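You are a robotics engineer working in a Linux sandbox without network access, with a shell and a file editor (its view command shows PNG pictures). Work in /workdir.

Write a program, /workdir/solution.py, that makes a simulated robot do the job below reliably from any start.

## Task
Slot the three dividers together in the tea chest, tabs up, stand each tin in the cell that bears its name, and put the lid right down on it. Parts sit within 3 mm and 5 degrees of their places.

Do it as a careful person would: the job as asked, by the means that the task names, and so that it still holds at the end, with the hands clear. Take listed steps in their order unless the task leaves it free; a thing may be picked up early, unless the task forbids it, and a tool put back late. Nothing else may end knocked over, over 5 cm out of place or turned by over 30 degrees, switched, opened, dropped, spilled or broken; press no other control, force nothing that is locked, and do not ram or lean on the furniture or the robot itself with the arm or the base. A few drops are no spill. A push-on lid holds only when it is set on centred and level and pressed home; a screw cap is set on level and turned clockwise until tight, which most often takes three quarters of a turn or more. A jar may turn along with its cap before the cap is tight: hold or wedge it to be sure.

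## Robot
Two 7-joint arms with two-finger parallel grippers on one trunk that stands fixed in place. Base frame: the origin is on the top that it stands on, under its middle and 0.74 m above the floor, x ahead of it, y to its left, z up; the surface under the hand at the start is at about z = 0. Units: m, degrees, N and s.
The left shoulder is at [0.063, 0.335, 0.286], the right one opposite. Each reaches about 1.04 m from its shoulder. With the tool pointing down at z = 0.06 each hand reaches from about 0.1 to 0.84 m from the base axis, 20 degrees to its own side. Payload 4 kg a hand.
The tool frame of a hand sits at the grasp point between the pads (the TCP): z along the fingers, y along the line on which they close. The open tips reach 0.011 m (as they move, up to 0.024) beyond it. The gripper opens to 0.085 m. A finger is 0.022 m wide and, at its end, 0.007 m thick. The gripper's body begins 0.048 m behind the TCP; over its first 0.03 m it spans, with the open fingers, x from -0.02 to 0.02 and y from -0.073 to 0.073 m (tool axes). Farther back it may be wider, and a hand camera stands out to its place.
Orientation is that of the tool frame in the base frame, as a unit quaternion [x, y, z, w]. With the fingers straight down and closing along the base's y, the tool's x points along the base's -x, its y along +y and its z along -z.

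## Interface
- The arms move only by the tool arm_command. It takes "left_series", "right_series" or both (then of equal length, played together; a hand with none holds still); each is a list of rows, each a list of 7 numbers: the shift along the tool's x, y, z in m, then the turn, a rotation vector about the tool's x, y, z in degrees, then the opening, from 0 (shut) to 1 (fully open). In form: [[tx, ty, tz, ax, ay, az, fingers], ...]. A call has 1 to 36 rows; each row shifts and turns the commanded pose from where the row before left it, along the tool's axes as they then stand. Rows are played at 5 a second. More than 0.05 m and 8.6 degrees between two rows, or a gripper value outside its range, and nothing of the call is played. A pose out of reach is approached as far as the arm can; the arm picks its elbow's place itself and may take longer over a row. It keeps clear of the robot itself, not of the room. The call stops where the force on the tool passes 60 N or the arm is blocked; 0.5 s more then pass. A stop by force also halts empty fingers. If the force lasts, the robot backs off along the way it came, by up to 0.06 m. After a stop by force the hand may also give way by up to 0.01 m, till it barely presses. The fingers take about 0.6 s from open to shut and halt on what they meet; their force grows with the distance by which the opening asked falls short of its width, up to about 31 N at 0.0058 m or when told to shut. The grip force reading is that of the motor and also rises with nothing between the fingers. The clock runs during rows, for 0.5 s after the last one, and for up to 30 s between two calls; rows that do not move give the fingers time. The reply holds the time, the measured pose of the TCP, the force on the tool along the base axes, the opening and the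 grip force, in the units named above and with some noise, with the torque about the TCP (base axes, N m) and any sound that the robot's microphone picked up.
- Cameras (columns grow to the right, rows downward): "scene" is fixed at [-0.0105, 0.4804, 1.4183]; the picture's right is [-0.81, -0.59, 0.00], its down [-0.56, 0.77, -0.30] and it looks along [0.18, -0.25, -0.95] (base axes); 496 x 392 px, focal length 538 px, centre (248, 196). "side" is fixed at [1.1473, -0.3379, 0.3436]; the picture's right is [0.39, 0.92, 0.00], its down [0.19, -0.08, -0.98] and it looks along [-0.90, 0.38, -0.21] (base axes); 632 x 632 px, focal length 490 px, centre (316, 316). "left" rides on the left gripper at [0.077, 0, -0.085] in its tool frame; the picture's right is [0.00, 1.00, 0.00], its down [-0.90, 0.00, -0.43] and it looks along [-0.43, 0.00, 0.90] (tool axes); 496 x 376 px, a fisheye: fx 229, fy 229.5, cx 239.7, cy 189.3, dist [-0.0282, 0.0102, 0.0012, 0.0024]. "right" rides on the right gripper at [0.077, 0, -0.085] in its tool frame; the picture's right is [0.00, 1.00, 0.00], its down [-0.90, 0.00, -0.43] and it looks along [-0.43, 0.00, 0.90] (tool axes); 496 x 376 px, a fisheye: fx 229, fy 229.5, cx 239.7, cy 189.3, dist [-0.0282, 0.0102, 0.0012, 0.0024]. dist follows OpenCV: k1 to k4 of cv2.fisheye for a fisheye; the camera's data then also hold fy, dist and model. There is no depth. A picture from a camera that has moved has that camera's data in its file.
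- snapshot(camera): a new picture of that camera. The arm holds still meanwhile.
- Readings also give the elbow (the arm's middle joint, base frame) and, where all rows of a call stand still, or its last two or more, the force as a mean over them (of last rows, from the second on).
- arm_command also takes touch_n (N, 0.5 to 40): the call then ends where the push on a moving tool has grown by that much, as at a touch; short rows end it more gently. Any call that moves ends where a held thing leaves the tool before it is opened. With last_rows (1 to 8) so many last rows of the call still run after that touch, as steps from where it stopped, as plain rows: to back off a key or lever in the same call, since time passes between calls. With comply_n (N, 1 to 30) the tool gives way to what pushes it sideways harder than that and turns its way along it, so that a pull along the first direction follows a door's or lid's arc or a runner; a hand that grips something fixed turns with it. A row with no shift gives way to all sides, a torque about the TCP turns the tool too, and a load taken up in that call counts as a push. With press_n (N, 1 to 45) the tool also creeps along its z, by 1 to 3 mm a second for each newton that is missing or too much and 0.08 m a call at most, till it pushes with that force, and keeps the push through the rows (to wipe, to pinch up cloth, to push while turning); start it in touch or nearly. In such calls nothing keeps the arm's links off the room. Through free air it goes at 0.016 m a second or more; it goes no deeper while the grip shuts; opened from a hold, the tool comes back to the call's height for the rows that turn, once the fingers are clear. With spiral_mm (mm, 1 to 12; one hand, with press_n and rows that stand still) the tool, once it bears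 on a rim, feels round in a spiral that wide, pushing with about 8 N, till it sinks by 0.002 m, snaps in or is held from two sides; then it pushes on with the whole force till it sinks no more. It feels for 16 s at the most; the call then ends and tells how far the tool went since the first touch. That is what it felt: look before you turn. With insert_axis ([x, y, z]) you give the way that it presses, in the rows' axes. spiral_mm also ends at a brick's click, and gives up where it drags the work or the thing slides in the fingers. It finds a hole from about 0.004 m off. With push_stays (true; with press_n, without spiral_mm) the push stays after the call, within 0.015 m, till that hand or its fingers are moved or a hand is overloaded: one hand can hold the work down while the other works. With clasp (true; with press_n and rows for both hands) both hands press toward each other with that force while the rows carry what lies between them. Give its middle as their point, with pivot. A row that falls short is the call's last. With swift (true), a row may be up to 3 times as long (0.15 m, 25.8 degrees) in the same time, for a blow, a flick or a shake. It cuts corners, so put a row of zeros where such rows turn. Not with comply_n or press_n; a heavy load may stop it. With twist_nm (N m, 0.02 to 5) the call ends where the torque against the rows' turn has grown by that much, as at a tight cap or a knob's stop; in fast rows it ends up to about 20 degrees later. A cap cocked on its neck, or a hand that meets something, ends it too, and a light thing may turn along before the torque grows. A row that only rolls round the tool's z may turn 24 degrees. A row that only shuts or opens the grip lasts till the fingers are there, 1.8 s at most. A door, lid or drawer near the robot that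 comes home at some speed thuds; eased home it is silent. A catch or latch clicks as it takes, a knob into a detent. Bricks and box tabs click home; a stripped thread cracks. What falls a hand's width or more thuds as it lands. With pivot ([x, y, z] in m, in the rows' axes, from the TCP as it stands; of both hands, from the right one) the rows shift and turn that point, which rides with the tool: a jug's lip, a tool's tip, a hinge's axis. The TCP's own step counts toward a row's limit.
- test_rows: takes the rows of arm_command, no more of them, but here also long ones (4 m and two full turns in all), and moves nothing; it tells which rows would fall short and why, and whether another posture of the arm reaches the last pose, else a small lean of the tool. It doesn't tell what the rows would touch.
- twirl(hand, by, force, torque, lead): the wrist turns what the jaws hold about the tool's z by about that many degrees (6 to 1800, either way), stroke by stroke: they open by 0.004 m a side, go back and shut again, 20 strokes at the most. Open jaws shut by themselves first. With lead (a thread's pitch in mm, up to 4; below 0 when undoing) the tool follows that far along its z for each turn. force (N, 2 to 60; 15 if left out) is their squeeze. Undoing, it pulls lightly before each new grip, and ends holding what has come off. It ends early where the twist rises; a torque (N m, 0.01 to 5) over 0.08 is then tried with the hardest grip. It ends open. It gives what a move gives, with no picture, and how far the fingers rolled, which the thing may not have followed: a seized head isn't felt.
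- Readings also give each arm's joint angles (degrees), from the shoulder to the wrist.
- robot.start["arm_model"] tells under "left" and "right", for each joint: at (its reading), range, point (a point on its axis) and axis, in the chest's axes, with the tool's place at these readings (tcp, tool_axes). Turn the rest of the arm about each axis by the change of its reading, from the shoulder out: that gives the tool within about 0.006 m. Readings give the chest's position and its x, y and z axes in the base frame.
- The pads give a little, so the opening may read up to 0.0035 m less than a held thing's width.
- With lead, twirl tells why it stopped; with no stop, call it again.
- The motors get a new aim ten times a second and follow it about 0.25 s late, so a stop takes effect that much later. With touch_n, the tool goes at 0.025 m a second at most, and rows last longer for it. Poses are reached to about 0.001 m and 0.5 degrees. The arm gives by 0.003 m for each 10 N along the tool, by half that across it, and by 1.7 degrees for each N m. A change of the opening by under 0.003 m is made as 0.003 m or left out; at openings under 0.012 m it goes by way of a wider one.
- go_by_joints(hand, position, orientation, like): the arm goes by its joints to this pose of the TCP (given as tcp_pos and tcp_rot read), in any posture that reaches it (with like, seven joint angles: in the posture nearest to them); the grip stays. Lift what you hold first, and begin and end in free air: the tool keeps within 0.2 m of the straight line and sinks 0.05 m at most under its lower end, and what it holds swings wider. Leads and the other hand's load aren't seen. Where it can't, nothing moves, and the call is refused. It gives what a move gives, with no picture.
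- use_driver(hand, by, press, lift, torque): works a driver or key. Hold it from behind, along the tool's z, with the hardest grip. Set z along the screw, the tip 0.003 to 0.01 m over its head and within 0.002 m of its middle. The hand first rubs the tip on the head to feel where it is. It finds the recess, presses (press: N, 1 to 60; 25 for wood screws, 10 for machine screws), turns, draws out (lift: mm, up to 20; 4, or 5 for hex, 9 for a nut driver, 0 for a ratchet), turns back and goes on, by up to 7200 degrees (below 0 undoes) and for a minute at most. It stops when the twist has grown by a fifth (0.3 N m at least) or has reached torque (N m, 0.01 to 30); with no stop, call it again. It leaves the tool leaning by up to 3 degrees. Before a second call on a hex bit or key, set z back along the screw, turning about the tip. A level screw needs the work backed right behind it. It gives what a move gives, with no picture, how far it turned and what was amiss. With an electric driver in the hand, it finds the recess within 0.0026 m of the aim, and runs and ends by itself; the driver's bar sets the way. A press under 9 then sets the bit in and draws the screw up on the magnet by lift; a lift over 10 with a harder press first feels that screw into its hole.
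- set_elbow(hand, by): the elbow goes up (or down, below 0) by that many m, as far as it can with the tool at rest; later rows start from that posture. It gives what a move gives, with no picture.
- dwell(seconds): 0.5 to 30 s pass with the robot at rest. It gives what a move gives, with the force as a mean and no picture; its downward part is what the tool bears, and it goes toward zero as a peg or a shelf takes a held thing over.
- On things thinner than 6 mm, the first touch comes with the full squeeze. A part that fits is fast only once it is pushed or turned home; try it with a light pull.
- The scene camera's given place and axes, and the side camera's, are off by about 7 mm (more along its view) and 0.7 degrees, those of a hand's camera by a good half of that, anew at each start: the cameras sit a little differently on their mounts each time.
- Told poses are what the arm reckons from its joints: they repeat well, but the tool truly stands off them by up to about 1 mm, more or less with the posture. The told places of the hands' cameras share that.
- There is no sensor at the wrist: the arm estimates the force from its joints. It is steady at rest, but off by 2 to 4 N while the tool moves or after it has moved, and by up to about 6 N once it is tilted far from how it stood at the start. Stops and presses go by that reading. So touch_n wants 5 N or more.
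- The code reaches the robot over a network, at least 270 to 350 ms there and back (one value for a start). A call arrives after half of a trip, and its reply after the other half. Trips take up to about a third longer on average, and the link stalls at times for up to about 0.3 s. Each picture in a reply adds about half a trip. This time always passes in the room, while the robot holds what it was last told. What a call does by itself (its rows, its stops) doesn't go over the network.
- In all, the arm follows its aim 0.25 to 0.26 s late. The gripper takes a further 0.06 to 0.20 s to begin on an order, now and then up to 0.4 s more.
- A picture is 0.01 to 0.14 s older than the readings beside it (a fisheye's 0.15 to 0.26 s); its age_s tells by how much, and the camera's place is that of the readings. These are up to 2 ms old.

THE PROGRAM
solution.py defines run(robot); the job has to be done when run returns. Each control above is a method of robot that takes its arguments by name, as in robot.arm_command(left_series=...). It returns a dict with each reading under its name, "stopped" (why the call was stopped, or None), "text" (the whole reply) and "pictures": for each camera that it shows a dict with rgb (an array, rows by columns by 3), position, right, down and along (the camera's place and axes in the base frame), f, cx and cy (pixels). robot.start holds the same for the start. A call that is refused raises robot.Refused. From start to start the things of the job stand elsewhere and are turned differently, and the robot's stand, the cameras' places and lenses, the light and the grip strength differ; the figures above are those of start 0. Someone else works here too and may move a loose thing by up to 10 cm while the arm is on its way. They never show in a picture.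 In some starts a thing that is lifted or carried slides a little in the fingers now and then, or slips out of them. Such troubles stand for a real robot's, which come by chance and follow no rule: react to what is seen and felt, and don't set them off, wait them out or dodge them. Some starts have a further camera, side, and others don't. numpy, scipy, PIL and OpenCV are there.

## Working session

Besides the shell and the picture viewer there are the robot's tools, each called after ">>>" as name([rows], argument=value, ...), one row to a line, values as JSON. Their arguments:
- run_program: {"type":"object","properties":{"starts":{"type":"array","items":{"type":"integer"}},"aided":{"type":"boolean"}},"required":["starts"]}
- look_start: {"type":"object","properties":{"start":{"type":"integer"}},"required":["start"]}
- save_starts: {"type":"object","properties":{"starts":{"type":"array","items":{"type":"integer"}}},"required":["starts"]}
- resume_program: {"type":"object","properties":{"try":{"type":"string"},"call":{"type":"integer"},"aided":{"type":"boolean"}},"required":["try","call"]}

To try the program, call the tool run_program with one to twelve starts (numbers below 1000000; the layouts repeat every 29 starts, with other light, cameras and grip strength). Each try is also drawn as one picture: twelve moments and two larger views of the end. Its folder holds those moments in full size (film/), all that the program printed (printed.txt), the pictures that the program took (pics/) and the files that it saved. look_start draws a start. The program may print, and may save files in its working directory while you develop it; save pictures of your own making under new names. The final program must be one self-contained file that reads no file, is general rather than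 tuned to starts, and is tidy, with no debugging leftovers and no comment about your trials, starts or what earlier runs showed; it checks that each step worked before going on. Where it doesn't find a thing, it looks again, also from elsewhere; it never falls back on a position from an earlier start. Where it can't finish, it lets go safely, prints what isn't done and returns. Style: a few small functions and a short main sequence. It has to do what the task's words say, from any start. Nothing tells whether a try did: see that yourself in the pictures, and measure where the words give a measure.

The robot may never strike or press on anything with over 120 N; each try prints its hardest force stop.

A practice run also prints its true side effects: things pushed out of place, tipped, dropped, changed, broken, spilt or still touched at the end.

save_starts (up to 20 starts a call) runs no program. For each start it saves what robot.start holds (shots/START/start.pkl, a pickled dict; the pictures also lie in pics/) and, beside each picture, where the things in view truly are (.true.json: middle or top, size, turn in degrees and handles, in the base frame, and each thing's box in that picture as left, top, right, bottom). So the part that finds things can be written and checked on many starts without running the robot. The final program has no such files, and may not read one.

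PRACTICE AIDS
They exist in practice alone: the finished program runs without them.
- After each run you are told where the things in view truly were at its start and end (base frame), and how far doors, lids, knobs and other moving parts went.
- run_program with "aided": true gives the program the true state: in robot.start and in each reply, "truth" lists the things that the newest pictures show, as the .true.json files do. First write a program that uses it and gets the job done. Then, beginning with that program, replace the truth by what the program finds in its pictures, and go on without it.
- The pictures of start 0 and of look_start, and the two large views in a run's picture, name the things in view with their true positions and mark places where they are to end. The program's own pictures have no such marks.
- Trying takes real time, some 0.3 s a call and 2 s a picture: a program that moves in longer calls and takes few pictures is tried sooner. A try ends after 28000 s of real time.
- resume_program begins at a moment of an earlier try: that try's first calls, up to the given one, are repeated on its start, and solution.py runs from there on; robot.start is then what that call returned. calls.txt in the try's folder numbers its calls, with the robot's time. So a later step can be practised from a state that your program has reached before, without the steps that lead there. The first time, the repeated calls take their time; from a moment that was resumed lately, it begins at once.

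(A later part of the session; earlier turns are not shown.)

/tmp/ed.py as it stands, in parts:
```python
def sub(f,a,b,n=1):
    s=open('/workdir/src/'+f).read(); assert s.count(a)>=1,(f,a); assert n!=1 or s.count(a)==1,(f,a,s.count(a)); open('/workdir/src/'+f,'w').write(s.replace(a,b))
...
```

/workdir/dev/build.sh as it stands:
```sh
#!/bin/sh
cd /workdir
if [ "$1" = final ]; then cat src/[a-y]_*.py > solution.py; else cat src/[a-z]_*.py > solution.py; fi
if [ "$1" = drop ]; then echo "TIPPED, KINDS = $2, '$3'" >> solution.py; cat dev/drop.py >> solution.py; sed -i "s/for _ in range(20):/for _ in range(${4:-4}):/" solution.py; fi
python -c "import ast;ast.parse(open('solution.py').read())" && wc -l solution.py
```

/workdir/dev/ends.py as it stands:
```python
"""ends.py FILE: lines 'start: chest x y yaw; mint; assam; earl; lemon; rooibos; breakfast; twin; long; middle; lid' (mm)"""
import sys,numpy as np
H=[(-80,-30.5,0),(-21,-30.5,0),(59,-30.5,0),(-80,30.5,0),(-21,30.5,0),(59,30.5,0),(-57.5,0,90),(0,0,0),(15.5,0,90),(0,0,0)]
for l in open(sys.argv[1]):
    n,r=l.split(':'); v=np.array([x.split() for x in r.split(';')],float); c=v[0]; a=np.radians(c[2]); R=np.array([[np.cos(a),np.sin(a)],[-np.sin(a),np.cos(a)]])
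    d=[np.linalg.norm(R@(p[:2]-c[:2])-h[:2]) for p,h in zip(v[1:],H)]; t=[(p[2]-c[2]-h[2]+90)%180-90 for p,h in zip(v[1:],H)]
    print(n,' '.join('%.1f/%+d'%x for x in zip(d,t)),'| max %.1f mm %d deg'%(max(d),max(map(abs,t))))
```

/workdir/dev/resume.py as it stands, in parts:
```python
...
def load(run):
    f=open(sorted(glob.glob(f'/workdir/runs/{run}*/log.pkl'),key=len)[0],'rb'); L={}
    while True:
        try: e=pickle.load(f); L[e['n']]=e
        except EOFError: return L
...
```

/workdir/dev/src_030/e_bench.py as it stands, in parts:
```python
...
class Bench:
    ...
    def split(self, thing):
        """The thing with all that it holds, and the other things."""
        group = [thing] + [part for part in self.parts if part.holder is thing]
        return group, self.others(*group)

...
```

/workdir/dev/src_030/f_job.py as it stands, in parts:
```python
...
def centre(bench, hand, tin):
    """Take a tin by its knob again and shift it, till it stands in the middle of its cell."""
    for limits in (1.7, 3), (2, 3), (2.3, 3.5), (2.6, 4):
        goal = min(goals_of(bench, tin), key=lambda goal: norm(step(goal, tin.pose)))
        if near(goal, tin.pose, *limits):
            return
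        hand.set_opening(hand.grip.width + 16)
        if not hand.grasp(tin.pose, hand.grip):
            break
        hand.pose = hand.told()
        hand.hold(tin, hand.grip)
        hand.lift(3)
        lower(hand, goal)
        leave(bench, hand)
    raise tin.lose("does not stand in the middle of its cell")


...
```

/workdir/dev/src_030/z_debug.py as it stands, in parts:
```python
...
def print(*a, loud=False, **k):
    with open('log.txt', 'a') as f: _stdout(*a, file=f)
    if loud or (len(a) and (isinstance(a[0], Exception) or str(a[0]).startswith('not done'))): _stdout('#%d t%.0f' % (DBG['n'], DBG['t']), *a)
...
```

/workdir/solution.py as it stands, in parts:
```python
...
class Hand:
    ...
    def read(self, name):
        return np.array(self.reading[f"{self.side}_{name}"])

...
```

View /workdir/runs/030_start145/film.png

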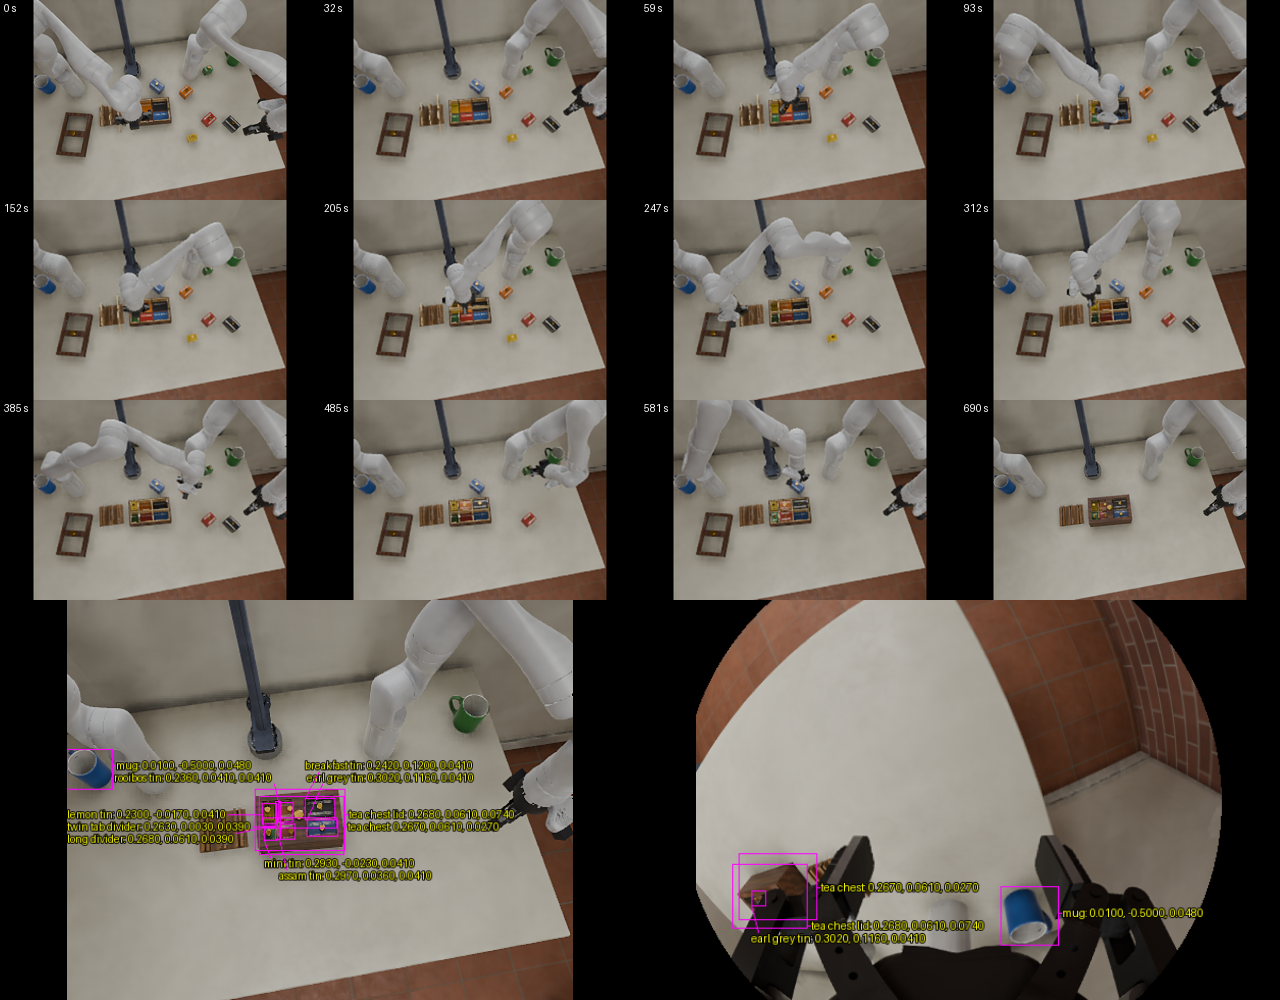

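```bash
cd /workdir; python - <<'E'
exec(open('dev/ed.py').read())
sub('f_job.py','for limits in (1.7, 3), (2, 3), (2.3, 3.5), (2.6, 4):','for limits in (1.2, 2.5), (1.6, 3), (2, 3.5), (2.5, 4):')
E
sh dev/build.sh final; cp -r src dev/src_031; md5sum solution.py
```

```text
1600 solution.py
f1ddd58d7b215a5fc0a473288cd7e000  solution.py
```

>>> run_program(starts=[148,149,150,151,152,153,154,155,156,157,158,159])

```text
start 148: the program ran to its end; ended at 737 s after 236 calls; force stops 0; side effects: none; picture: runs/031_start148/film.png
truly, at the start (base frame, m): tea chest middle [0.288, -0.065, 0.027], turned -80.0 degrees; mint tin middle [0.468, -0.45, 0.031], turned 123.0 degrees; assam tin middle [0.282, -0.266, 0.031], turned 178.0 degrees; earl grey tin middle [0.46, -0.227, 0.031], turned -60.0 degrees; lemon tin middle [0.191, -0.249, 0.031], turned -34.0 degrees; rooibos tin middle [0.553, -0.292, 0.031], turned -66.0 degrees; breakfast tin middle [0.247, -0.415, 0.031], turned 45.0 degrees; twin tab divider middle [0.296, 0.148, 0.035], turned 1.0 degrees; long divider middle [0.297, 0.103, 0.035], turned 1.0 degrees; middle tab divider middle [0.296, 0.193, 0.035], turned 1.0 degrees; tea chest lid middle [0.295, 0.385, 0.028], turned 62.0 degrees; divider stand middle [0.296, 0.148, 0.011], turned -89.0 degrees; mug middle [0.59, -0.6, 0.048], turned 40.0 degrees
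truly, at the end (base frame, m): tea chest middle [0.288, -0.065, 0.027], turned -80.0 degrees; mint tin middle [0.243, 0.009, 0.041], turned -80.0 degrees; assam tin middle [0.255, -0.049, 0.041], turned 100.0 degrees; earl grey tin middle [0.268, -0.129, 0.041], turned 100.0 degrees; lemon tin middle [0.304, 0.02, 0.041], turned -80.0 degrees; rooibos tin middle [0.315, -0.039, 0.041], turned 100.0 degrees; breakfast tin middle [0.329, -0.118, 0.041], turned -80.0 degrees; twin tab divider middle [0.278, -0.008, 0.039], turned 10.0 degrees; long divider middle [0.288, -0.064, 0.039], turned -80.0 degrees; middle tab divider middle [0.291, -0.08, 0.039], turned 10.0 degrees; tea chest lid middle [0.289, -0.065, 0.074], turned -80.0 degrees; mug middle [0.59, 0.5, 0.048], turned 40.0 degrees; mug middle [0.59, -0.6, 0.048], turned 40.0 degrees

start 149: the program ran to its end; ended at 872 s after 247 calls; force stops 0; side effects: none; picture: runs/031_start149/film.png
truly, at the start (base frame, m): tea chest middle [0.314, -0.007, 0.027], turned -82.0 degrees; mint tin middle [0.281, 0.279, 0.031], turned 141.0 degrees; assam tin middle [0.384, 0.321, 0.031], turned 73.0 degrees; earl grey tin middle [0.225, 0.176, 0.031], turned 47.0 degrees; lemon tin middle [0.527, 0.129, 0.031], turned -110.0 degrees; rooibos tin middle [0.335, 0.185, 0.031], turned 122.0 degrees; breakfast tin middle [0.456, 0.451, 0.031], turned -5.0 degrees; twin tab divider middle [0.219, -0.228, 0.035], turned -169.0 degrees; long divider middle [0.21, -0.184, 0.035], turned -169.0 degrees; middle tab divider middle [0.227, -0.272, 0.035], turned -169.0 degrees; tea chest lid middle [0.296, -0.45, 0.028], turned 47.0 degrees; divider stand middle [0.219, -0.228, 0.011], turned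 101.0 degrees
truly, at the end (base frame, m): tea chest middle [0.315, -0.006, 0.027], turned -82.0 degrees; mint tin middle [0.274, 0.069, 0.041], turned -82.0 degrees; assam tin middle [0.282, 0.011, 0.041], turned -82.0 degrees; earl grey tin middle [0.292, -0.069, 0.041], turned 98.0 degrees; lemon tin middle [0.334, 0.076, 0.041], turned -83.0 degrees; rooibos tin middle [0.343, 0.018, 0.041], turned 97.0 degrees; breakfast tin middle [0.353, -0.062, 0.041], turned -82.0 degrees; twin tab divider middle [0.307, 0.051, 0.039], turned 8.0 degrees; long divider middle [0.315, -0.006, 0.039], turned -83.0 degrees; middle tab divider middle [0.317, -0.021, 0.039], turned 8.0 degrees; tea chest lid middle [0.316, -0.005, 0.074], turned -82.0 degrees; mug middle [0.06, -0.55, 0.048], turned -140.0 degrees; mug middle [0.06, 0.55, 0.048], turned -140.0 degrees; divider stand middle [0.218, -0.228, 0.011], turned 100.0 degrees
the lemon tin is not where it was
the rooibos tin stands otherwise than it seemed

start 150: the program ran to its end; ended at 856 s after 257 calls; force stops 0; side effects: none; picture: runs/031_start150/film.png
truly, at the start (base frame, m): tea chest middle [0.308, -0.011, 0.027], turned 86.0 degrees; mint tin middle [0.348, 0.27, 0.031], turned 119.0 degrees; assam tin middle [0.475, 0.244, 0.031], turned -17.0 degrees; earl grey tin middle [0.157, 0.098, 0.031], turned -81.0 degrees; lemon tin middle [0.485, 0.039, 0.031], turned -44.0 degrees; rooibos tin middle [0.366, 0.184, 0.031], turned 89.0 degrees; breakfast tin middle [0.468, 0.457, 0.031], turned -100.0 degrees; twin tab divider middle [0.312, -0.227, 0.035], turned 171.0 degrees; long divider middle [0.319, -0.182, 0.035], turned 171.0 degrees; middle tab divider middle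 [0.305, -0.271, 0.035], turned 171.0 degrees; tea chest lid middle [0.38, -0.387, 0.028], turned 0.0 degrees; divider stand middle [0.312, -0.227, 0.011], turned 81.0 degrees
truly, at the end (base frame, m): tea chest middle [0.308, -0.011, 0.027], turned 86.0 degrees; mint tin middle [0.333, -0.093, 0.041], turned 86.0 degrees; assam tin middle [0.337, -0.035, 0.041], turned -94.0 degrees; earl grey tin middle [0.342, 0.046, 0.041], turned -94.0 degrees; lemon tin middle [0.273, -0.088, 0.041], turned -94.0 degrees; rooibos tin middle [0.277, -0.03, 0.041], turned 86.0 degrees; breakfast tin middle [0.282, 0.049, 0.041], turned -94.0 degrees; twin tab divider middle [0.304, -0.069, 0.039], turned 176.0 degrees; long divider middle [0.308, -0.011, 0.039], turned 86.0 degrees; middle tab divider middle [0.309, 0.005, 0.039], turned 176.0 degrees; tea chest lid middle [0.308, -0.01, 0.074], turned 86.0 degrees; divider stand middle [0.312, -0.227, 0.011], turned 81.0 degrees; mug middle [0.06, -0.55, 0.048], turned -140.0 degrees; mug middle [0.06, 0.55, 0.048], turned -140.0 degrees
the lid is not where it was

start 151: the program ran to its end; ended at 746 s after 235 calls; force stops 0; side effects: none; picture: runs/031_start151/film.png
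truly, at the start (base frame, m): tea chest middle [0.334, -0.017, 0.027], turned 89.0 degrees; mint tin middle [0.328, 0.415, 0.031], turned -179.0 degrees; assam tin middle [0.518, 0.2, 0.031], turned -123.0 degrees; earl grey tin middle [0.131, 0.207, 0.031], turned 33.0 degrees; lemon tin middle [0.32, 0.174, 0.031], turned 16.0 degrees; rooibos tin middle [0.296, 0.319, 0.031], turned 102.0 degrees; breakfast tin middle [0.454, 0.471, 0.031], turned -53.0 degrees; twin tab divider middle [0.228, -0.224, 0.035], turned 178.0 degrees; long divider middle [0.229, -0.179, 0.035], turned 178.0 degrees; middle tab divider middle [0.226, -0.269, 0.035], turned 178.0 degrees; tea chest lid middle [0.318, -0.455, 0.028], turned 131.0 degrees; divider stand middle [0.228, -0.224, 0.011], turned 88.0 degrees
truly, at the end (base frame, m): tea chest middle [0.334, -0.017, 0.027], turned 89.0 degrees; mint tin middle [0.362, -0.098, 0.041], turned 89.0 degrees; assam tin middle [0.365, -0.039, 0.041], turned -91.0 degrees; earl grey tin middle [0.366, 0.042, 0.041], turned 88.0 degrees; lemon tin middle [0.301, -0.096, 0.041], turned -92.0 degrees; rooibos tin middle [0.304, -0.037, 0.041], turned 89.0 degrees; breakfast tin middle [0.304, 0.043, 0.041], turned -91.0 degrees; twin tab divider middle [0.333, -0.075, 0.039], turned 178.0 degrees; long divider middle [0.334, -0.017, 0.039], turned 89.0 degrees; middle tab divider middle [0.334, -0.001, 0.039], turned 178.0 degrees; tea chest lid middle [0.334, -0.016, 0.074], turned 89.0 degrees; mug middle [0.06, -0.55, 0.048], turned -140.0 degrees; mug middle [0.06, 0.55, 0.048], turned -140.0 degrees; divider stand middle [0.228, -0.224, 0.011], turned 88.0 degrees
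the lemon tin stands otherwise than it seemed

start 152: the program ran to its end; ended at 1068 s after 321 calls; force stops 0; side effects: none; picture: runs/031_start152/film.png
truly, at the start (base frame, m): tea chest middle [0.276, 0.024, 0.027], turned -20.0 degrees; mint tin middle [0.157, 0.484, 0.031], turned 133.0 degrees; assam tin middle [0.413, 0.365, 0.031], turned 44.0 degrees; earl grey tin middle [0.169, 0.249, 0.031], turned -17.0 degrees; lemon tin middle [0.428, 0.239, 0.031], turned 72.0 degrees; rooibos tin middle [0.271, 0.353, 0.031], turned 96.0 degrees; breakfast tin middle [0.539, 0.346, 0.031], turned 171.0 degrees; twin tab divider middle [0.269, -0.169, 0.035], turned 172.0 degrees; long divider middle [0.275, -0.125, 0.035], turned 172.0 degrees; middle tab divider middle [0.262, -0.214, 0.035], turned 172.0 degrees; tea chest lid middle [0.347, -0.388, 0.028], turned 137.0 degrees; divider stand middle [0.269, -0.169, 0.011], turned 82.0 degrees
truly, at the end (base frame, m): tea chest middle [0.276, 0.024, 0.027], turned -20.0 degrees; mint tin middle [0.19, 0.024, 0.041], turned -20.0 degrees; assam tin middle [0.246, 0.003, 0.041], turned -20.0 degrees; earl grey tin middle [0.322, -0.024, 0.041], turned 160.0 degrees; lemon tin middle [0.212, 0.08, 0.041], turned 160.0 degrees; rooibos tin middle [0.266, 0.06, 0.041], turned -20.0 degrees; breakfast tin middle [0.342, 0.033, 0.041], turned -20.0 degrees; twin tab divider middle [0.222, 0.044, 0.039], turned 70.0 degrees; long divider middle [0.276, 0.024, 0.039], turned -20.0 degrees; middle tab divider middle [0.291, 0.019, 0.039], turned 70.0 degrees; tea chest lid middle [0.277, 0.025, 0.074], turned 160.0 degrees; divider stand middle [0.269, -0.169, 0.011], turned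 82.0 degrees; mug middle [0.01, -0.5, 0.048], turned -140.0 degrees
the lemon tin slipped out of the fingers
the breakfast tin slipped out of the fingers

start 153: the program ran to its end; ended at 1102 s after 337 calls; force stops 0; side effects: none; picture: runs/031_start153/film.png
truly, at the start (base frame, m): tea chest middle [0.316, -0.029, 0.027], turned 145.0 degrees; mint tin middle [0.177, 0.328, 0.031], turned -57.0 degrees; assam tin middle [0.476, 0.312, 0.031], turned 90.0 degrees; earl grey tin middle [0.124, 0.15, 0.031], turned 158.0 degrees; lemon tin middle [0.338, 0.183, 0.031], turned 53.0 degrees; rooibos tin middle [0.296, 0.306, 0.031], turned -122.0 degrees; breakfast tin middle [0.281, 0.492, 0.031], turned 3.0 degrees; twin tab divider middle [0.368, -0.276, 0.035], turned 179.0 degrees; long divider middle [0.368, -0.231, 0.035], turned 179.0 degrees; middle tab divider middle [0.367, -0.321, 0.035], turned 179.0 degrees; tea chest lid middle [0.278, -0.504, 0.028], turned -149.0 degrees; divider stand middle [0.368, -0.276, 0.011], turned 89.0 degrees
truly, at the end (base frame, m): tea chest middle [0.316, -0.029, 0.027], turned 145.0 degrees; mint tin middle [0.4, -0.05, 0.041], turned -35.0 degrees; assam tin middle [0.351, -0.015, 0.041], turned 145.0 degrees; earl grey tin middle [0.288, 0.03, 0.041], turned 144.0 degrees; lemon tin middle [0.364, -0.099, 0.041], turned 145.0 degrees; rooibos tin middle [0.317, -0.066, 0.041], turned -35.0 degrees; breakfast tin middle [0.25, -0.02, 0.041], turned 145.0 degrees; twin tab divider middle [0.363, -0.062, 0.039], turned -126.0 degrees; long divider middle [0.316, -0.029, 0.039], turned 145.0 degrees; middle tab divider middle [0.304, -0.02, 0.039], turned -125.0 degrees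; tea chest lid middle [0.317, -0.029, 0.074], turned -35.0 degrees; divider stand middle [0.367, -0.274, 0.011], turned 89.0 degrees; mug middle [0.01, 0.5, 0.048], turned -140.0 degrees
the long divider slipped out of the fingers
the lemon tin does not go in
the lemon tin slipped out of the fingers

start 154: the program ran to its end; ended at 807 s after 257 calls; force stops 0; side effects: none; picture: runs/031_start154/film.png
truly, at the start (base frame, m): tea chest middle [0.27, -0.057, 0.027], turned -151.0 degrees; mint tin middle [0.416, -0.432, 0.031], turned -97.0 degrees; assam tin middle [0.296, -0.363, 0.031], turned -81.0 degrees; earl grey tin middle [0.498, -0.238, 0.031], turned -174.0 degrees; lemon tin middle [0.329, -0.218, 0.031], turned 117.0 degrees; rooibos tin middle [0.431, -0.357, 0.031], turned -79.0 degrees; breakfast tin middle [0.198, -0.371, 0.031], turned -70.0 degrees; twin tab divider middle [0.385, 0.159, 0.035], turned -23.0 degrees; long divider middle [0.367, 0.117, 0.035], turned -23.0 degrees; middle tab divider middle [0.402, 0.2, 0.035], turned -23.0 degrees; tea chest lid middle [0.249, 0.356, 0.028], turned 12.0 degrees; divider stand middle [0.385, 0.159, 0.011], turned -113.0 degrees; mug middle [0.59, -0.6, 0.048], turned 40.0 degrees
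truly, at the end (base frame, m): tea chest middle [0.27, -0.056, 0.027], turned -151.0 degrees; mint tin middle [0.325, 0.01, 0.041], turned 29.0 degrees; assam tin middle [0.273, -0.018, 0.041], turned 29.0 degrees; earl grey tin middle [0.203, -0.057, 0.041], turned 29.0 degrees; lemon tin middle [0.355, -0.044, 0.041], turned -151.0 degrees; rooibos tin middle [0.303, -0.072, 0.041], turned 29.0 degrees; breakfast tin middle [0.233, -0.112, 0.041], turned -151.0 degrees; twin tab divider middle [0.32, -0.028, 0.039], turned -61.0 degrees; long divider middle [0.27, -0.056, 0.039], turned -151.0 degrees; middle tab divider middle [0.257, -0.063, 0.039], turned -61.0 degrees; tea chest lid middle [0.27, -0.056, 0.074], turned -151.0 degrees; mug middle [0.59, 0.5, 0.048], turned 40.0 degrees; mug middle [0.59, -0.6, 0.048], turned 40.0 degrees; divider stand middle [0.385, 0.159, 0.011], turned -113.0 degrees

start 155: the program ran to its end; ended at 833 s after 250 calls; force stops 0; side effects: none; picture: runs/031_start155/film.png
truly, at the start (base frame, m): tea chest middle [0.207, -0.029, 0.027], turned -179.0 degrees; mint tin middle [0.161, 0.392, 0.031], turned 67.0 degrees; assam tin middle [0.499, 0.094, 0.031], turned -72.0 degrees; earl grey tin middle [0.265, 0.148, 0.031], turned 172.0 degrees; lemon tin middle [0.373, 0.055, 0.031], turned 48.0 degrees; rooibos tin middle [0.177, 0.254, 0.031], turned -156.0 degrees; breakfast tin middle [0.329, 0.347, 0.031], turned 77.0 degrees; twin tab divider middle [0.282, -0.307, 0.035], turned 170.0 degrees; long divider middle [0.29, -0.263, 0.035], turned 170.0 degrees; middle tab divider middle [0.275, -0.352, 0.035], turned 170.0 degrees; tea chest lid middle [0.244, -0.522, 0.028],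 turned -33.0 degrees; divider stand middle [0.282, -0.307, 0.011], turned 80.0 degrees
truly, at the end (base frame, m): tea chest middle [0.207, -0.029, 0.027], turned -179.0 degrees; mint tin middle [0.288, 0.002, 0.041], turned -2.0 degrees; assam tin middle [0.228, 0.002, 0.041], turned 1.0 degrees; earl grey tin middle [0.148, 0.0, 0.041], turned -179.0 degrees; lemon tin middle [0.287, -0.059, 0.041], turned -179.0 degrees; rooibos tin middle [0.228, -0.059, 0.041], turned 1.0 degrees; breakfast tin middle [0.149, -0.06, 0.041], turned 1.0 degrees; twin tab divider middle [0.264, -0.028, 0.039], turned -89.0 degrees; long divider middle [0.207, -0.029, 0.039], turned -179.0 degrees; middle tab divider middle [0.192, -0.03, 0.039], turned -89.0 degrees; tea chest lid middle [0.208, -0.029, 0.074], turned -179.0 degrees; divider stand middle [0.282, -0.307, 0.011], turned 80.0 degrees; mug middle [0.01, 0.5, 0.048], turned -140.0 degrees
the lid was missed by the fingers

start 156: the program ran to its end; ended at 862 s after 259 calls; force stops 0; side effects: none; picture: runs/031_start156/film.png
truly, at the start (base frame, m): tea chest middle [0.349, 0.006, 0.027], turned 77.0 degrees; mint tin middle [0.335, 0.295, 0.031], turned 171.0 degrees; assam tin middle [0.288, 0.189, 0.031], turned -178.0 degrees; earl grey tin middle [0.186, 0.105, 0.031], turned 4.0 degrees; lemon tin middle [0.371, 0.19, 0.031], turned 98.0 degrees; rooibos tin middle [0.045, 0.193, 0.031], turned -161.0 degrees; breakfast tin middle [0.515, 0.276, 0.031], turned -139.0 degrees; twin tab divider middle [0.248, -0.229, 0.035], turned 163.0 degrees; long divider middle [0.261, -0.186, 0.035], turned 163.0 degrees; middle tab divider middle [0.235, -0.272, 0.035], turned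 163.0 degrees; tea chest lid middle [0.27, -0.455, 0.028], turned -50.0 degrees; divider stand middle [0.248, -0.229, 0.011], turned 73.0 degrees
truly, at the end (base frame, m): tea chest middle [0.349, 0.006, 0.027], turned 77.0 degrees; mint tin middle [0.361, -0.08, 0.041], turned 77.0 degrees; assam tin middle [0.374, -0.022, 0.041], turned -103.0 degrees; earl grey tin middle [0.391, 0.056, 0.041], turned 78.0 degrees; lemon tin middle [0.302, -0.066, 0.041], turned 79.0 degrees; rooibos tin middle [0.315, -0.009, 0.041], turned -103.0 degrees; breakfast tin middle [0.332, 0.07, 0.041], turned -103.0 degrees; twin tab divider middle [0.336, -0.05, 0.039], turned 167.0 degrees; long divider middle [0.349, 0.006, 0.039], turned 77.0 degrees; middle tab divider middle [0.352, 0.02, 0.039], turned 167.0 degrees; tea chest lid middle [0.349, 0.007, 0.074], turned -103.0 degrees; mug middle [0.06, -0.55, 0.048], turned -140.0 degrees; divider stand middle [0.248, -0.228, 0.011], turned 73.0 degrees; mug middle [0.06, 0.55, 0.048], turned -140.0 degrees
the lemon tin was missed by the fingers

start 157: the program ran to its end; ended at 691 s after 213 calls; force stops 0; side effects: none; picture: runs/031_start157/film.png
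truly, at the start (base frame, m): tea chest middle [0.291, 0.033, 0.027], turned 107.0 degrees; mint tin middle [0.203, 0.401, 0.031], turned 118.0 degrees; assam tin middle [0.495, 0.265, 0.031], turned 134.0 degrees; earl grey tin middle [0.078, 0.104, 0.031], turned 148.0 degrees; lemon tin middle [0.268, 0.236, 0.031], turned -51.0 degrees; rooibos tin middle [0.125, 0.227, 0.031], turned 112.0 degrees; breakfast tin middle [0.363, 0.506, 0.031], turned 163.0 degrees; twin tab divider middle [0.202, -0.191, 0.035], turned -170.0 degrees; long divider middle [0.194, -0.147, 0.035], turned -170.0 degrees; middle tab divider middle [0.209, -0.236, 0.035], turned -170.0 degrees; tea chest lid middle [0.316, -0.398, 0.028], turned 167.0 degrees; divider stand middle [0.202, -0.191, 0.011], turned 100.0 degrees
truly, at the end (base frame, m): tea chest middle [0.292, 0.033, 0.027], turned 107.0 degrees; mint tin middle [0.344, -0.034, 0.041], turned -73.0 degrees; assam tin middle [0.327, 0.022, 0.041], turned 107.0 degrees; earl grey tin middle [0.303, 0.099, 0.041], turned 107.0 degrees; lemon tin middle [0.286, -0.052, 0.041], turned -72.0 degrees; rooibos tin middle [0.269, 0.005, 0.041], turned 107.0 degrees; breakfast tin middle [0.244, 0.081, 0.041], turned 108.0 degrees; twin tab divider middle [0.31, -0.022, 0.039], turned -163.0 degrees; long divider middle [0.292, 0.033, 0.039], turned 108.0 degrees; middle tab divider middle [0.288, 0.048, 0.039], turned -163.0 degrees; tea chest lid middle [0.292, 0.034, 0.074], turned 107.0 degrees; mug middle [0.06, -0.55, 0.048], turned -140.0 degrees; mug middle [0.06, 0.55, 0.048], turned -140.0 degrees

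start 158: the program ran to its end; ended at 774 s after 242 calls; force stops 0; side effects: none; picture: runs/031_start158/film.png
truly, at the start (base frame, m): tea chest middle [0.373, -0.006, 0.027], turned 7.0 degrees; mint tin middle [0.219, 0.281, 0.031], turned -31.0 degrees; assam tin middle [0.476, 0.278, 0.031], turned 175.0 degrees; earl grey tin middle [0.349, 0.149, 0.031], turned 97.0 degrees; lemon tin middle [0.498, 0.179, 0.031], turned 80.0 degrees; rooibos tin middle [0.175, 0.164, 0.031], turned 79.0 degrees; breakfast tin middle [0.461, 0.434, 0.031], turned -66.0 degrees; twin tab divider middle [0.4, -0.235, 0.035], turned -177.0 degrees; long divider middle [0.397, -0.19, 0.035], turned -177.0 degrees; middle tab divider middle [0.402, -0.28, 0.035], turned -177.0 degrees; tea chest lid middle [0.366, -0.506, 0.028], turned -127.0 degrees; divider stand middle [0.4, -0.235, 0.011], turned 93.0 degrees
truly, at the end (base frame, m): tea chest middle [0.374, -0.006, 0.027], turned 7.0 degrees; mint tin middle [0.297, -0.045, 0.041], turned -174.0 degrees; assam tin middle [0.356, -0.038, 0.041], turned -173.0 degrees; earl grey tin middle [0.435, -0.029, 0.041], turned 6.0 degrees; lemon tin middle [0.29, 0.016, 0.041], turned 8.0 degrees; rooibos tin middle [0.348, 0.021, 0.041], turned 6.0 degrees; breakfast tin middle [0.427, 0.031, 0.041], turned -173.0 degrees; twin tab divider middle [0.317, -0.013, 0.039], turned 97.0 degrees; long divider middle [0.374, -0.006, 0.039], turned 7.0 degrees; middle tab divider middle [0.388, -0.004, 0.039], turned 97.0 degrees; tea chest lid middle [0.374, -0.006, 0.074], turned -173.0 degrees; divider stand middle [0.4, -0.236, 0.011], turned 93.0 degrees; mug middle [0.06, 0.5, 0.048], turned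 -140.0 degrees; mug middle [0.06, -0.6, 0.048], turned -140.0 degrees

start 159: the program ran to its end; ended at 790 s after 241 calls; force stops 0; side effects: none; picture: runs/031_start159/film.png
truly, at the start (base frame, m): tea chest middle [0.341, -0.004, 0.027], turned 168.0 degrees; mint tin middle [0.136, 0.39, 0.031], turned 81.0 degrees; assam tin middle [0.456, 0.195, 0.031], turned 43.0 degrees; earl grey tin middle [0.16, 0.108, 0.031], turned -175.0 degrees; lemon tin middle [0.291, 0.174, 0.031], turned 100.0 degrees; rooibos tin middle [0.181, 0.292, 0.031], turned -1.0 degrees; breakfast tin middle [0.418, 0.431, 0.031], turned -32.0 degrees; twin tab divider middle [0.433, -0.213, 0.035], turned -172.0 degrees; long divider middle [0.427, -0.169, 0.035], turned -172.0 degrees; middle tab divider middle [0.439, -0.258, 0.035], turned -172.0 degrees; tea chest lid middle [0.415, -0.397, 0.028], turned 165.0 degrees; divider stand middle [0.433, -0.213, 0.011], turned 98.0 degrees
truly, at the end (base frame, m): tea chest middle [0.341, -0.004, 0.027], turned 168.0 degrees; mint tin middle [0.427, 0.009, 0.041], turned -12.0 degrees; assam tin middle [0.369, 0.022, 0.041], turned 168.0 degrees; earl grey tin middle [0.291, 0.038, 0.041], turned -13.0 degrees; lemon tin middle [0.413, -0.051, 0.041], turned 167.0 degrees; rooibos tin middle [0.355, -0.037, 0.041], turned 168.0 degrees; breakfast tin middle [0.277, -0.021, 0.041], turned -13.0 degrees; twin tab divider middle [0.397, -0.016, 0.039], turned -102.0 degrees; long divider middle [0.341, -0.004, 0.039], turned 168.0 degrees; middle tab divider middle [0.326, -0.001, 0.039], turned -102.0 degrees; tea chest lid middle [0.342, -0.003, 0.074], turned 168.0 degrees; divider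 stand middle [0.433, -0.213, 0.011], turned 97.0 degrees; mug middle [0.06, -0.55, 0.048], turned -140.0 degrees; mug middle [0.06, 0.55, 0.048], turned -140.0 degrees
the lemon tin was missed by the fingers
```

```bash
cd /workdir; cat > /tmp/e31.txt <<'E'
148: 288 -65 -80; 243 9 -80; 255 -49 100; 268 -129 100; 304 20 -80; 315 -39 100; 329 -118 -80; 278 -8 10; 288 -64 -80; 291 -80 10; 289 -65 -80
149: 315 -6 -82; 274 69 -82; 282 11 -82; 292 -69 98; 334 76 -83; 343 18 97; 353 -62 -82; 307 51 8; 315 -6 -83; 317 -21 8; 316 -5 -82
150: 308 -11 86; 333 -93 86; 337 -35 -94; 342 46 -94; 273 -88 -94; 277 -30 86; 282 49 -94; 304 -69 176; 308 -11 86; 309 5 176; 308 -10 86
151: 334 -17 89; 362 -98 89; 365 -39 -91; 366 42 88; 301 -96 -92; 304 -37 89; 304 43 -91; 333 -75 178; 334 -17 89; 334 -1 178; 334 -16 89
152: 276 24 -20; 190 24 -20; 246 3 -20; 322 -24 160; 212 80 160; 266 60 -20; 342 33 -20; 222 44 70; 276 24 -20; 291 19 70; 277 25 160
153: 316 -29 145; 400 -50 -35; 351 -15 145; 288 30 144; 364 -99 145; 317 -66 -35; 250 -20 145; 363 -62 -126; 316 -29 145; 304 -20 -125; 317 -29 -35
154: 270 -56 -151; 325 10 29; 273 -18 29; 203 -57 29; 355 -44 -151; 303 -72 29; 233 -112 -151; 320 -28 -61; 270 -56 -151; 257 -63 -61; 270 -56 -151
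155: 207 -29 -179; 288 2 -2; 228 2 1; 148 0 -179; 287 -59 -179; 228 -59 1; 149 -60 1; 264 -28 -89; 207 -29 -179; 192 -30 -89; 208 -29 -179
156: 349 6 77; 361 -80 77; 374 -22 -103; 391 56 78; 302 -66 79; 315 -9 -103; 332 70 -103; 336 -50 167; 349 6 77; 352 20 167; 349 7 -103
157: 292 33 107; 344 -34 -73; 327 22 107; 303 99 107; 286 -52 -72; 269 5 107; 244 81 108; 310 -22 -163; 292 33 108; 288 48 -163; 292 34 107
158: 374 -6 7; 297 -45 -174; 356 -38 -173; 435 -29 6; 290 16 8; 348 21 6; 427 31 -173; 317 -13 97; 374 -6 7; 388 -4 97; 374 -6 -173
159: 341 -4 168; 427 9 -12; 369 22 168; 291 38 -13; 413 -51 167; 355 -37 168; 277 -21 -13; 397 -16 -102; 341 -4 168; 326 -1 -102; 342 -3 168
E
python dev/ends.py /tmp/e31.txt; cat > /tmp/b.py <<'E'
import sys,glob,json,os
for run in sys.argv[1:]:
    fs=sorted(glob.glob(run+'/pics/*.json'),key=lambda f:int(os.path.basename(f).split('_')[0])); fs=[f for f in fs if '/000_' not in f]
    k=0; out=[]
    for l in open(run+'/calls.txt'):
        w=l.split()
        if w[-1]=='snapshot':
            s=json.load(open(fs[k])); out.append('\n%s %s %s %s |'%(w[0],w[1],os.path.basename(fs[k])[:-5],[round(1e3*x) for x in s['position']])); k+=1
        else: out.append(w[1]+('J' if 'joints' in w[-1] else ''))
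    print(run,*out)
E
python /tmp/b.py runs/031_start153 | sed -n '30,75p' | cut -c1-120
```

```text
148 1.2/+0 0.9/+0 0.6/+0 0.9/+0 0.6/+0 0.7/+0 0.4/+0 1.0/+0 0.4/+0 1.0/+0 | max 1.2 mm 0 deg
149 0.3/+0 0.5/+0 1.1/+0 1.5/-1 1.3/-1 1.9/+0 0.1/+0 0.0/-1 0.4/+0 1.4/+0 | max 1.9 mm 1 deg
150 0.2/+0 0.9/+0 0.6/+0 1.2/+0 0.9/+0 1.0/+0 0.6/+0 0.0/+0 0.5/+0 1.0/+0 | max 1.2 mm 0 deg
151 1.2/+0 1.0/+0 0.7/-1 1.2/-1 1.0/+0 0.7/+0 0.5/-1 0.0/+0 0.6/-1 1.0/+0 | max 1.2 mm 1 deg
152 1.4/+0 0.5/+0 1.3/+0 0.7/+0 0.7/+0 0.5/+0 0.3/+0 0.0/+0 0.5/+0 1.4/+0 | max 1.4 mm 0 deg
153 1.0/+0 1.1/+0 2.8/-1 0.9/+0 1.3/+0 0.2/+0 0.1/-1 0.0/+0 0.7/+0 1.0/+0 | max 2.8 mm 1 deg
154 0.6/+0 1.3/+0 1.1/+0 0.3/+0 0.5/+0 0.7/+0 0.3/+0 0.0/+0 0.8/+0 0.0/+0 | max 1.3 mm 0 deg
155 1.8/-3 0.6/+0 0.7/+0 1.0/+0 0.5/+0 0.7/+0 0.5/+0 0.0/+0 0.9/+0 1.0/+0 | max 1.8 mm 3 deg
156 1.2/+0 0.7/+0 1.2/+1 1.2/+2 1.5/+0 0.7/+0 0.1/+0 0.0/+0 1.2/+0 1.0/+0 | max 1.5 mm 2 deg
157 0.8/+0 0.3/+0 1.1/+0 0.5/+1 1.0/+0 1.7/+1 1.2/+0 0.0/+1 0.6/+0 1.0/+0 | max 1.7 mm 1 deg
158 1.7/-1 1.2/+0 1.3/-1 1.7/+1 1.6/-1 1.9/+0 0.1/+0 0.0/+0 1.4/+0 0.0/+0 | max 1.9 mm 1 deg
159 1.4/+0 1.2/+0 1.4/-1 0.5/-1 1.2/+0 0.6/-1 0.2/+0 0.0/+0 0.3/+0 1.4/+0 | max 1.4 mm 1 deg
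87 319.0 112_left [392, -83, 203] | 325.9 327.7 333.1 336.6 
92 336.9 118_right [465, -320, 200] | 343.0 346.1 347.7 
96 348.0 123_right [465, -319, 145] | 350.4 355.8 
99 356.1 126_right [360, 64, 208] | 364.2 367.7 369.1 371.5 
104 371.8 132_right [360, 61, 203] | 378.4 380.2 396.1 
108 396.4 137_left [277, 136, 211] | 398.6 401.8 403.4 
112 403.7 141_left [275, 136, 158] | 406.1 411.9 
115 412.2 144_left [412, -157, 250] | 419.4 
117 419.7 147_right [215, -218, 286] | 427.6 430.7 433.5 
121 433.8 151_left [413, -160, 245] | 
122 434.9 152_right [215, -218, 286] | 442.6 445.6 448.4 
126 448.7 157_left [414, -159, 243] | 
127 449.8 158_right [215, -218, 286] | 457.3 460.8 463.6 
131 463.9 162_left [414, -160, 245] | 
132 464.9 163_right [215, -218, 286] | 472.6 476.0 478.7 
136 479.0 168_left [414, -156, 246] | 
137 480.2 169_right [215, -218, 286] | 488.0 491.0 493.8 
141 494.0 173_left [415, -157, 246] | 
142 495.0 174_right [215, -218, 286] | 502.7 505.7 508.4 
146 508.7 179_left [413, -157, 246] | 
147 509.9 180_right [215, -218, 286] | 517.5 520.5 523.3 529.1 534.9 537.3 
154 537.6 188_left [334, 623, 354] | 541.6 545.6 547.4 551.0 
159 551.3 193_left [216, 636, 355] | 555.8 
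161 556.1 195_left [224, 187, 356] | 559.5 
163 559.8 197_left [512, 168, 355] | 563.3 566.9 
166 567.2 201_right [216, -635, 356] | 571.8 
168 572.0 203_right [222, -187, 354] | 575.4 
170 575.7 205_right [511, -166, 353] | 579.2 582.2J 615.8 
174 616.1 210_left [341, 159, 233] | 621.4 
176 621.6 212_left [213, 287, 234] | 629.9 632.9 
179 633.2 215_left [86, 161, 234] | 637.9 
181 638.1 217_left [212, 33, 234] | 663.6 678.1 679.7 682.9 684.5 
187 684.8 224_right [148, 157, 156] | 687.2 692.2 
190 692.5 227_right [293, -72, 246] | 697.4 
192 697.7 229_left [495, 80, 245] | 705.5 708.9 710.3 712.7 
197 713.0 235_right [288, -72, 219] | 715.8 717.4 720.5 722.1 723.7 726.7 728.0 730.4 
206 730.7 244_right [292, -71, 222] | 736.0 742.4 744.1 756.2 
211 756.4 250_right [370, 285, 210] | 758.7 762.0 763.4 
215 763.6 254_right [369, 284, 156] | 766.0 771.6 
218 771.9 257_right [343, 11, 249] | 779.6 783.0 784.5 786.9 
223 787.2 263_right [343, 9, 221] | 790.7 792.3 795.4 797.0 798.6 801.9 803.3 805.7 
232 806.0 272_right [344, 8, 221] | 811.8 813.6 822.0 
236 822.2 276_left [305, 419, 210] | 824.5 827.7 829.1 
240 829.3 281_left [305, 418, 156] | 831.7 838.8 
243 839.1 284_left [276, 55, 250] | 846.7 850.2 851.6 854.0 
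248 854.2 289_left [276, 53, 220] | 860.7 864.0J 865.8 870.9 
```

```bash
cd /workdir; python - <<'E'
import cv2,numpy as np
d='runs/031_start153/pics/'
ims=[cv2.imread(d+f+'.png') for f in ('137_left','141_left','144_left','147_right','151_left','180_right')]
cv2.imwrite('pics/m.png',np.vstack([np.hstack(ims[:3]),np.hstack(ims[3:])]))
E
python /tmp/b.py runs/031_start153 | tail -22 | cut -c1-120
```

```text
240 829.3 281_left [305, 418, 156] | 831.7 838.8 
243 839.1 284_left [276, 55, 250] | 846.7 850.2 851.6 854.0 
248 854.2 289_left [276, 53, 220] | 860.7 864.0J 865.8 870.9 
253 871.2 294_left [280, 230, 156] | 873.3 876.5 878.1 
257 878.4 299_left [263, 250, 108] | 880.8 886.7 
260 887.0 302_left [512, -88, 200] | 894.5 898.5 899.9 902.3 
265 902.6 307_left [510, -89, 172] | 909.5 911.3 922.4 
269 922.6 312_left [514, 247, 209] | 924.9 928.0 929.6 
273 929.9 316_left [514, 246, 156] | 932.3 937.5 
276 937.8 319_left [426, -23, 248] | 945.1 948.4 949.8 952.2 
281 952.5 324_left [426, -23, 221] | 955.8 957.4 960.6 962.2 963.8 967.0 968.4 970.8 
290 971.1 333_left [426, -21, 221] | 977.2 979.0 990.0 
294 990.3 338_right [199, 162, 213] | 992.5 995.7 997.3 
298 997.6 342_right [201, 162, 154] | 1000.0 1004.4 
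301 1004.7 345_right [362, 26, 247] | 1012.3 1015.7 1017.1 1019.5 
306 1019.8 350_right [364, 25, 219] | 1023.3 1024.9 1028.0 1029.6 1031.2 1034.7 1036.2 1038.6 
315 1038.9 360_right [362, 23, 221] | 1046.2 1047.9 1051.2 
319 1051.5 364_right [334, -556, 204] | 1053.9 1057.1 1058.7 
323 1059.0 368_right [333, -557, 146] | 1061.5 1068.1 
326 1068.3 371_right [342, 45, 220] | 1073.5 
328 1073.8 373_left [534, -47, 225] | 1079.5 1082.5 1085.3 1087.5 1089.9 
334 1090.2 380_right [344, 46, 243] | 1095.7 1099.9 1101.5
```

View /workdir/pics/m.png

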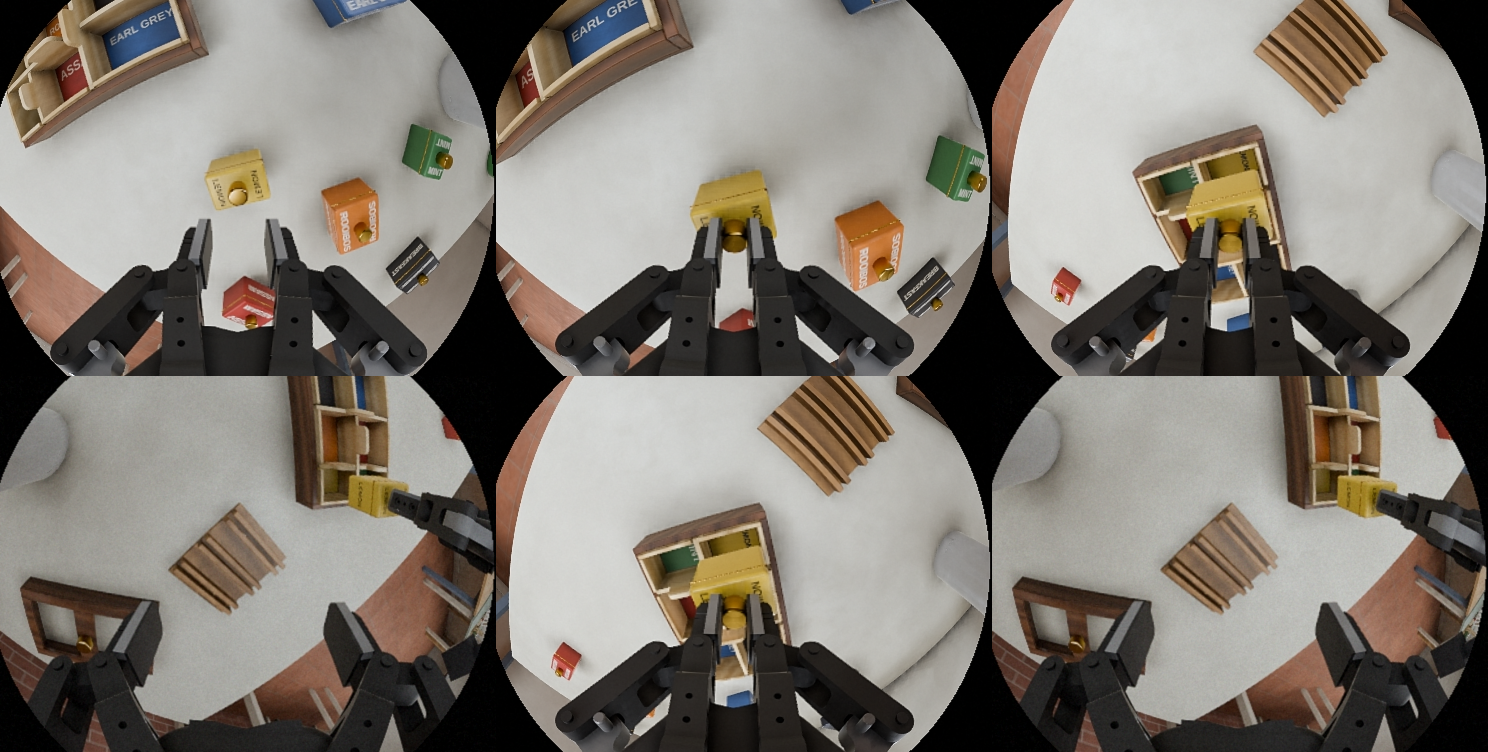

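```bash
cd /workdir && md5sum solution.py && wc -l solution.py && ls runs | tail -30 && cat runs/031_start153/printed.txt && sed -n 100,175p runs/031_start153/calls.txt | cut -c1-220
```

```text
f1ddd58d7b215a5fc0a473288cd7e000  solution.py
1600 solution.py
029_start130
029_start131
029_start132
029_start133
029_start134
029_start135
030_start136
030_start137
030_start138
030_start139
030_start140
030_start141
030_start142
030_start143
030_start144
030_start145
030_start146
030_start147
031_start148
031_start149
031_start150
031_start151
031_start152
031_start153
031_start154
031_start155
031_start156
031_start157
031_start158
031_start159
the long divider slipped out of the fingers
the lemon tin does not go in
the lemon tin slipped out of the fingers
100 364.2 s arm_command
101 367.7 s arm_command
102 369.1 s arm_command
103 371.5 s arm_command
104 371.8 s snapshot
105 378.4 s arm_command
106 380.2 s arm_command
107 396.1 s arm_command
108 396.4 s snapshot
109 398.6 s arm_command
110 401.8 s arm_command
111 403.4 s arm_command
112 403.7 s snapshot
113 406.1 s arm_command
114 411.9 s arm_command
115 412.2 s snapshot
116 419.4 s arm_command
117 419.7 s snapshot
118 427.6 s arm_command
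119 430.7 s arm_command
120 433.5 s arm_command
121 433.8 s snapshot
122 434.9 s snapshot
123 442.6 s arm_command
124 445.6 s arm_command
125 448.4 s arm_command
126 448.7 s snapshot
127 449.8 s snapshot
128 457.3 s arm_command
129 460.8 s arm_command
130 463.6 s arm_command
131 463.9 s snapshot
132 464.9 s snapshot
133 472.6 s arm_command
134 476.0 s arm_command
135 478.7 s arm_command
136 479.0 s snapshot
137 480.2 s snapshot
138 488.0 s arm_command
139 491.0 s arm_command
140 493.8 s arm_command
141 494.0 s snapshot
142 495.0 s snapshot
143 502.7 s arm_command
144 505.7 s arm_command
145 508.4 s arm_command
146 508.7 s snapshot
147 509.9 s snapshot
148 517.5 s arm_command
149 520.5 s arm_command
150 523.3 s arm_command
151 529.1 s arm_command
152 534.9 s arm_command
153 537.3 s arm_command
154 537.6 s snapshot
155 541.6 s arm_command
156 545.6 s arm_command
157 547.4 s arm_command
158 551.0 s arm_command
159 551.3 s snapshot
160 555.8 s arm_command
161 556.1 s snapshot
162 559.5 s arm_command
163 559.8 s snapshot
164 563.3 s arm_command
165 566.9 s arm_command
166 567.2 s snapshot
167 571.8 s arm_command
168 572.0 s snapshot
169 575.4 s arm_command
170 575.7 s snapshot
171 579.2 s arm_command
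172 582.2 s go_by_joints
173 615.8 s arm_command
174 616.1 s snapshot
175 621.4 s arm_command
```

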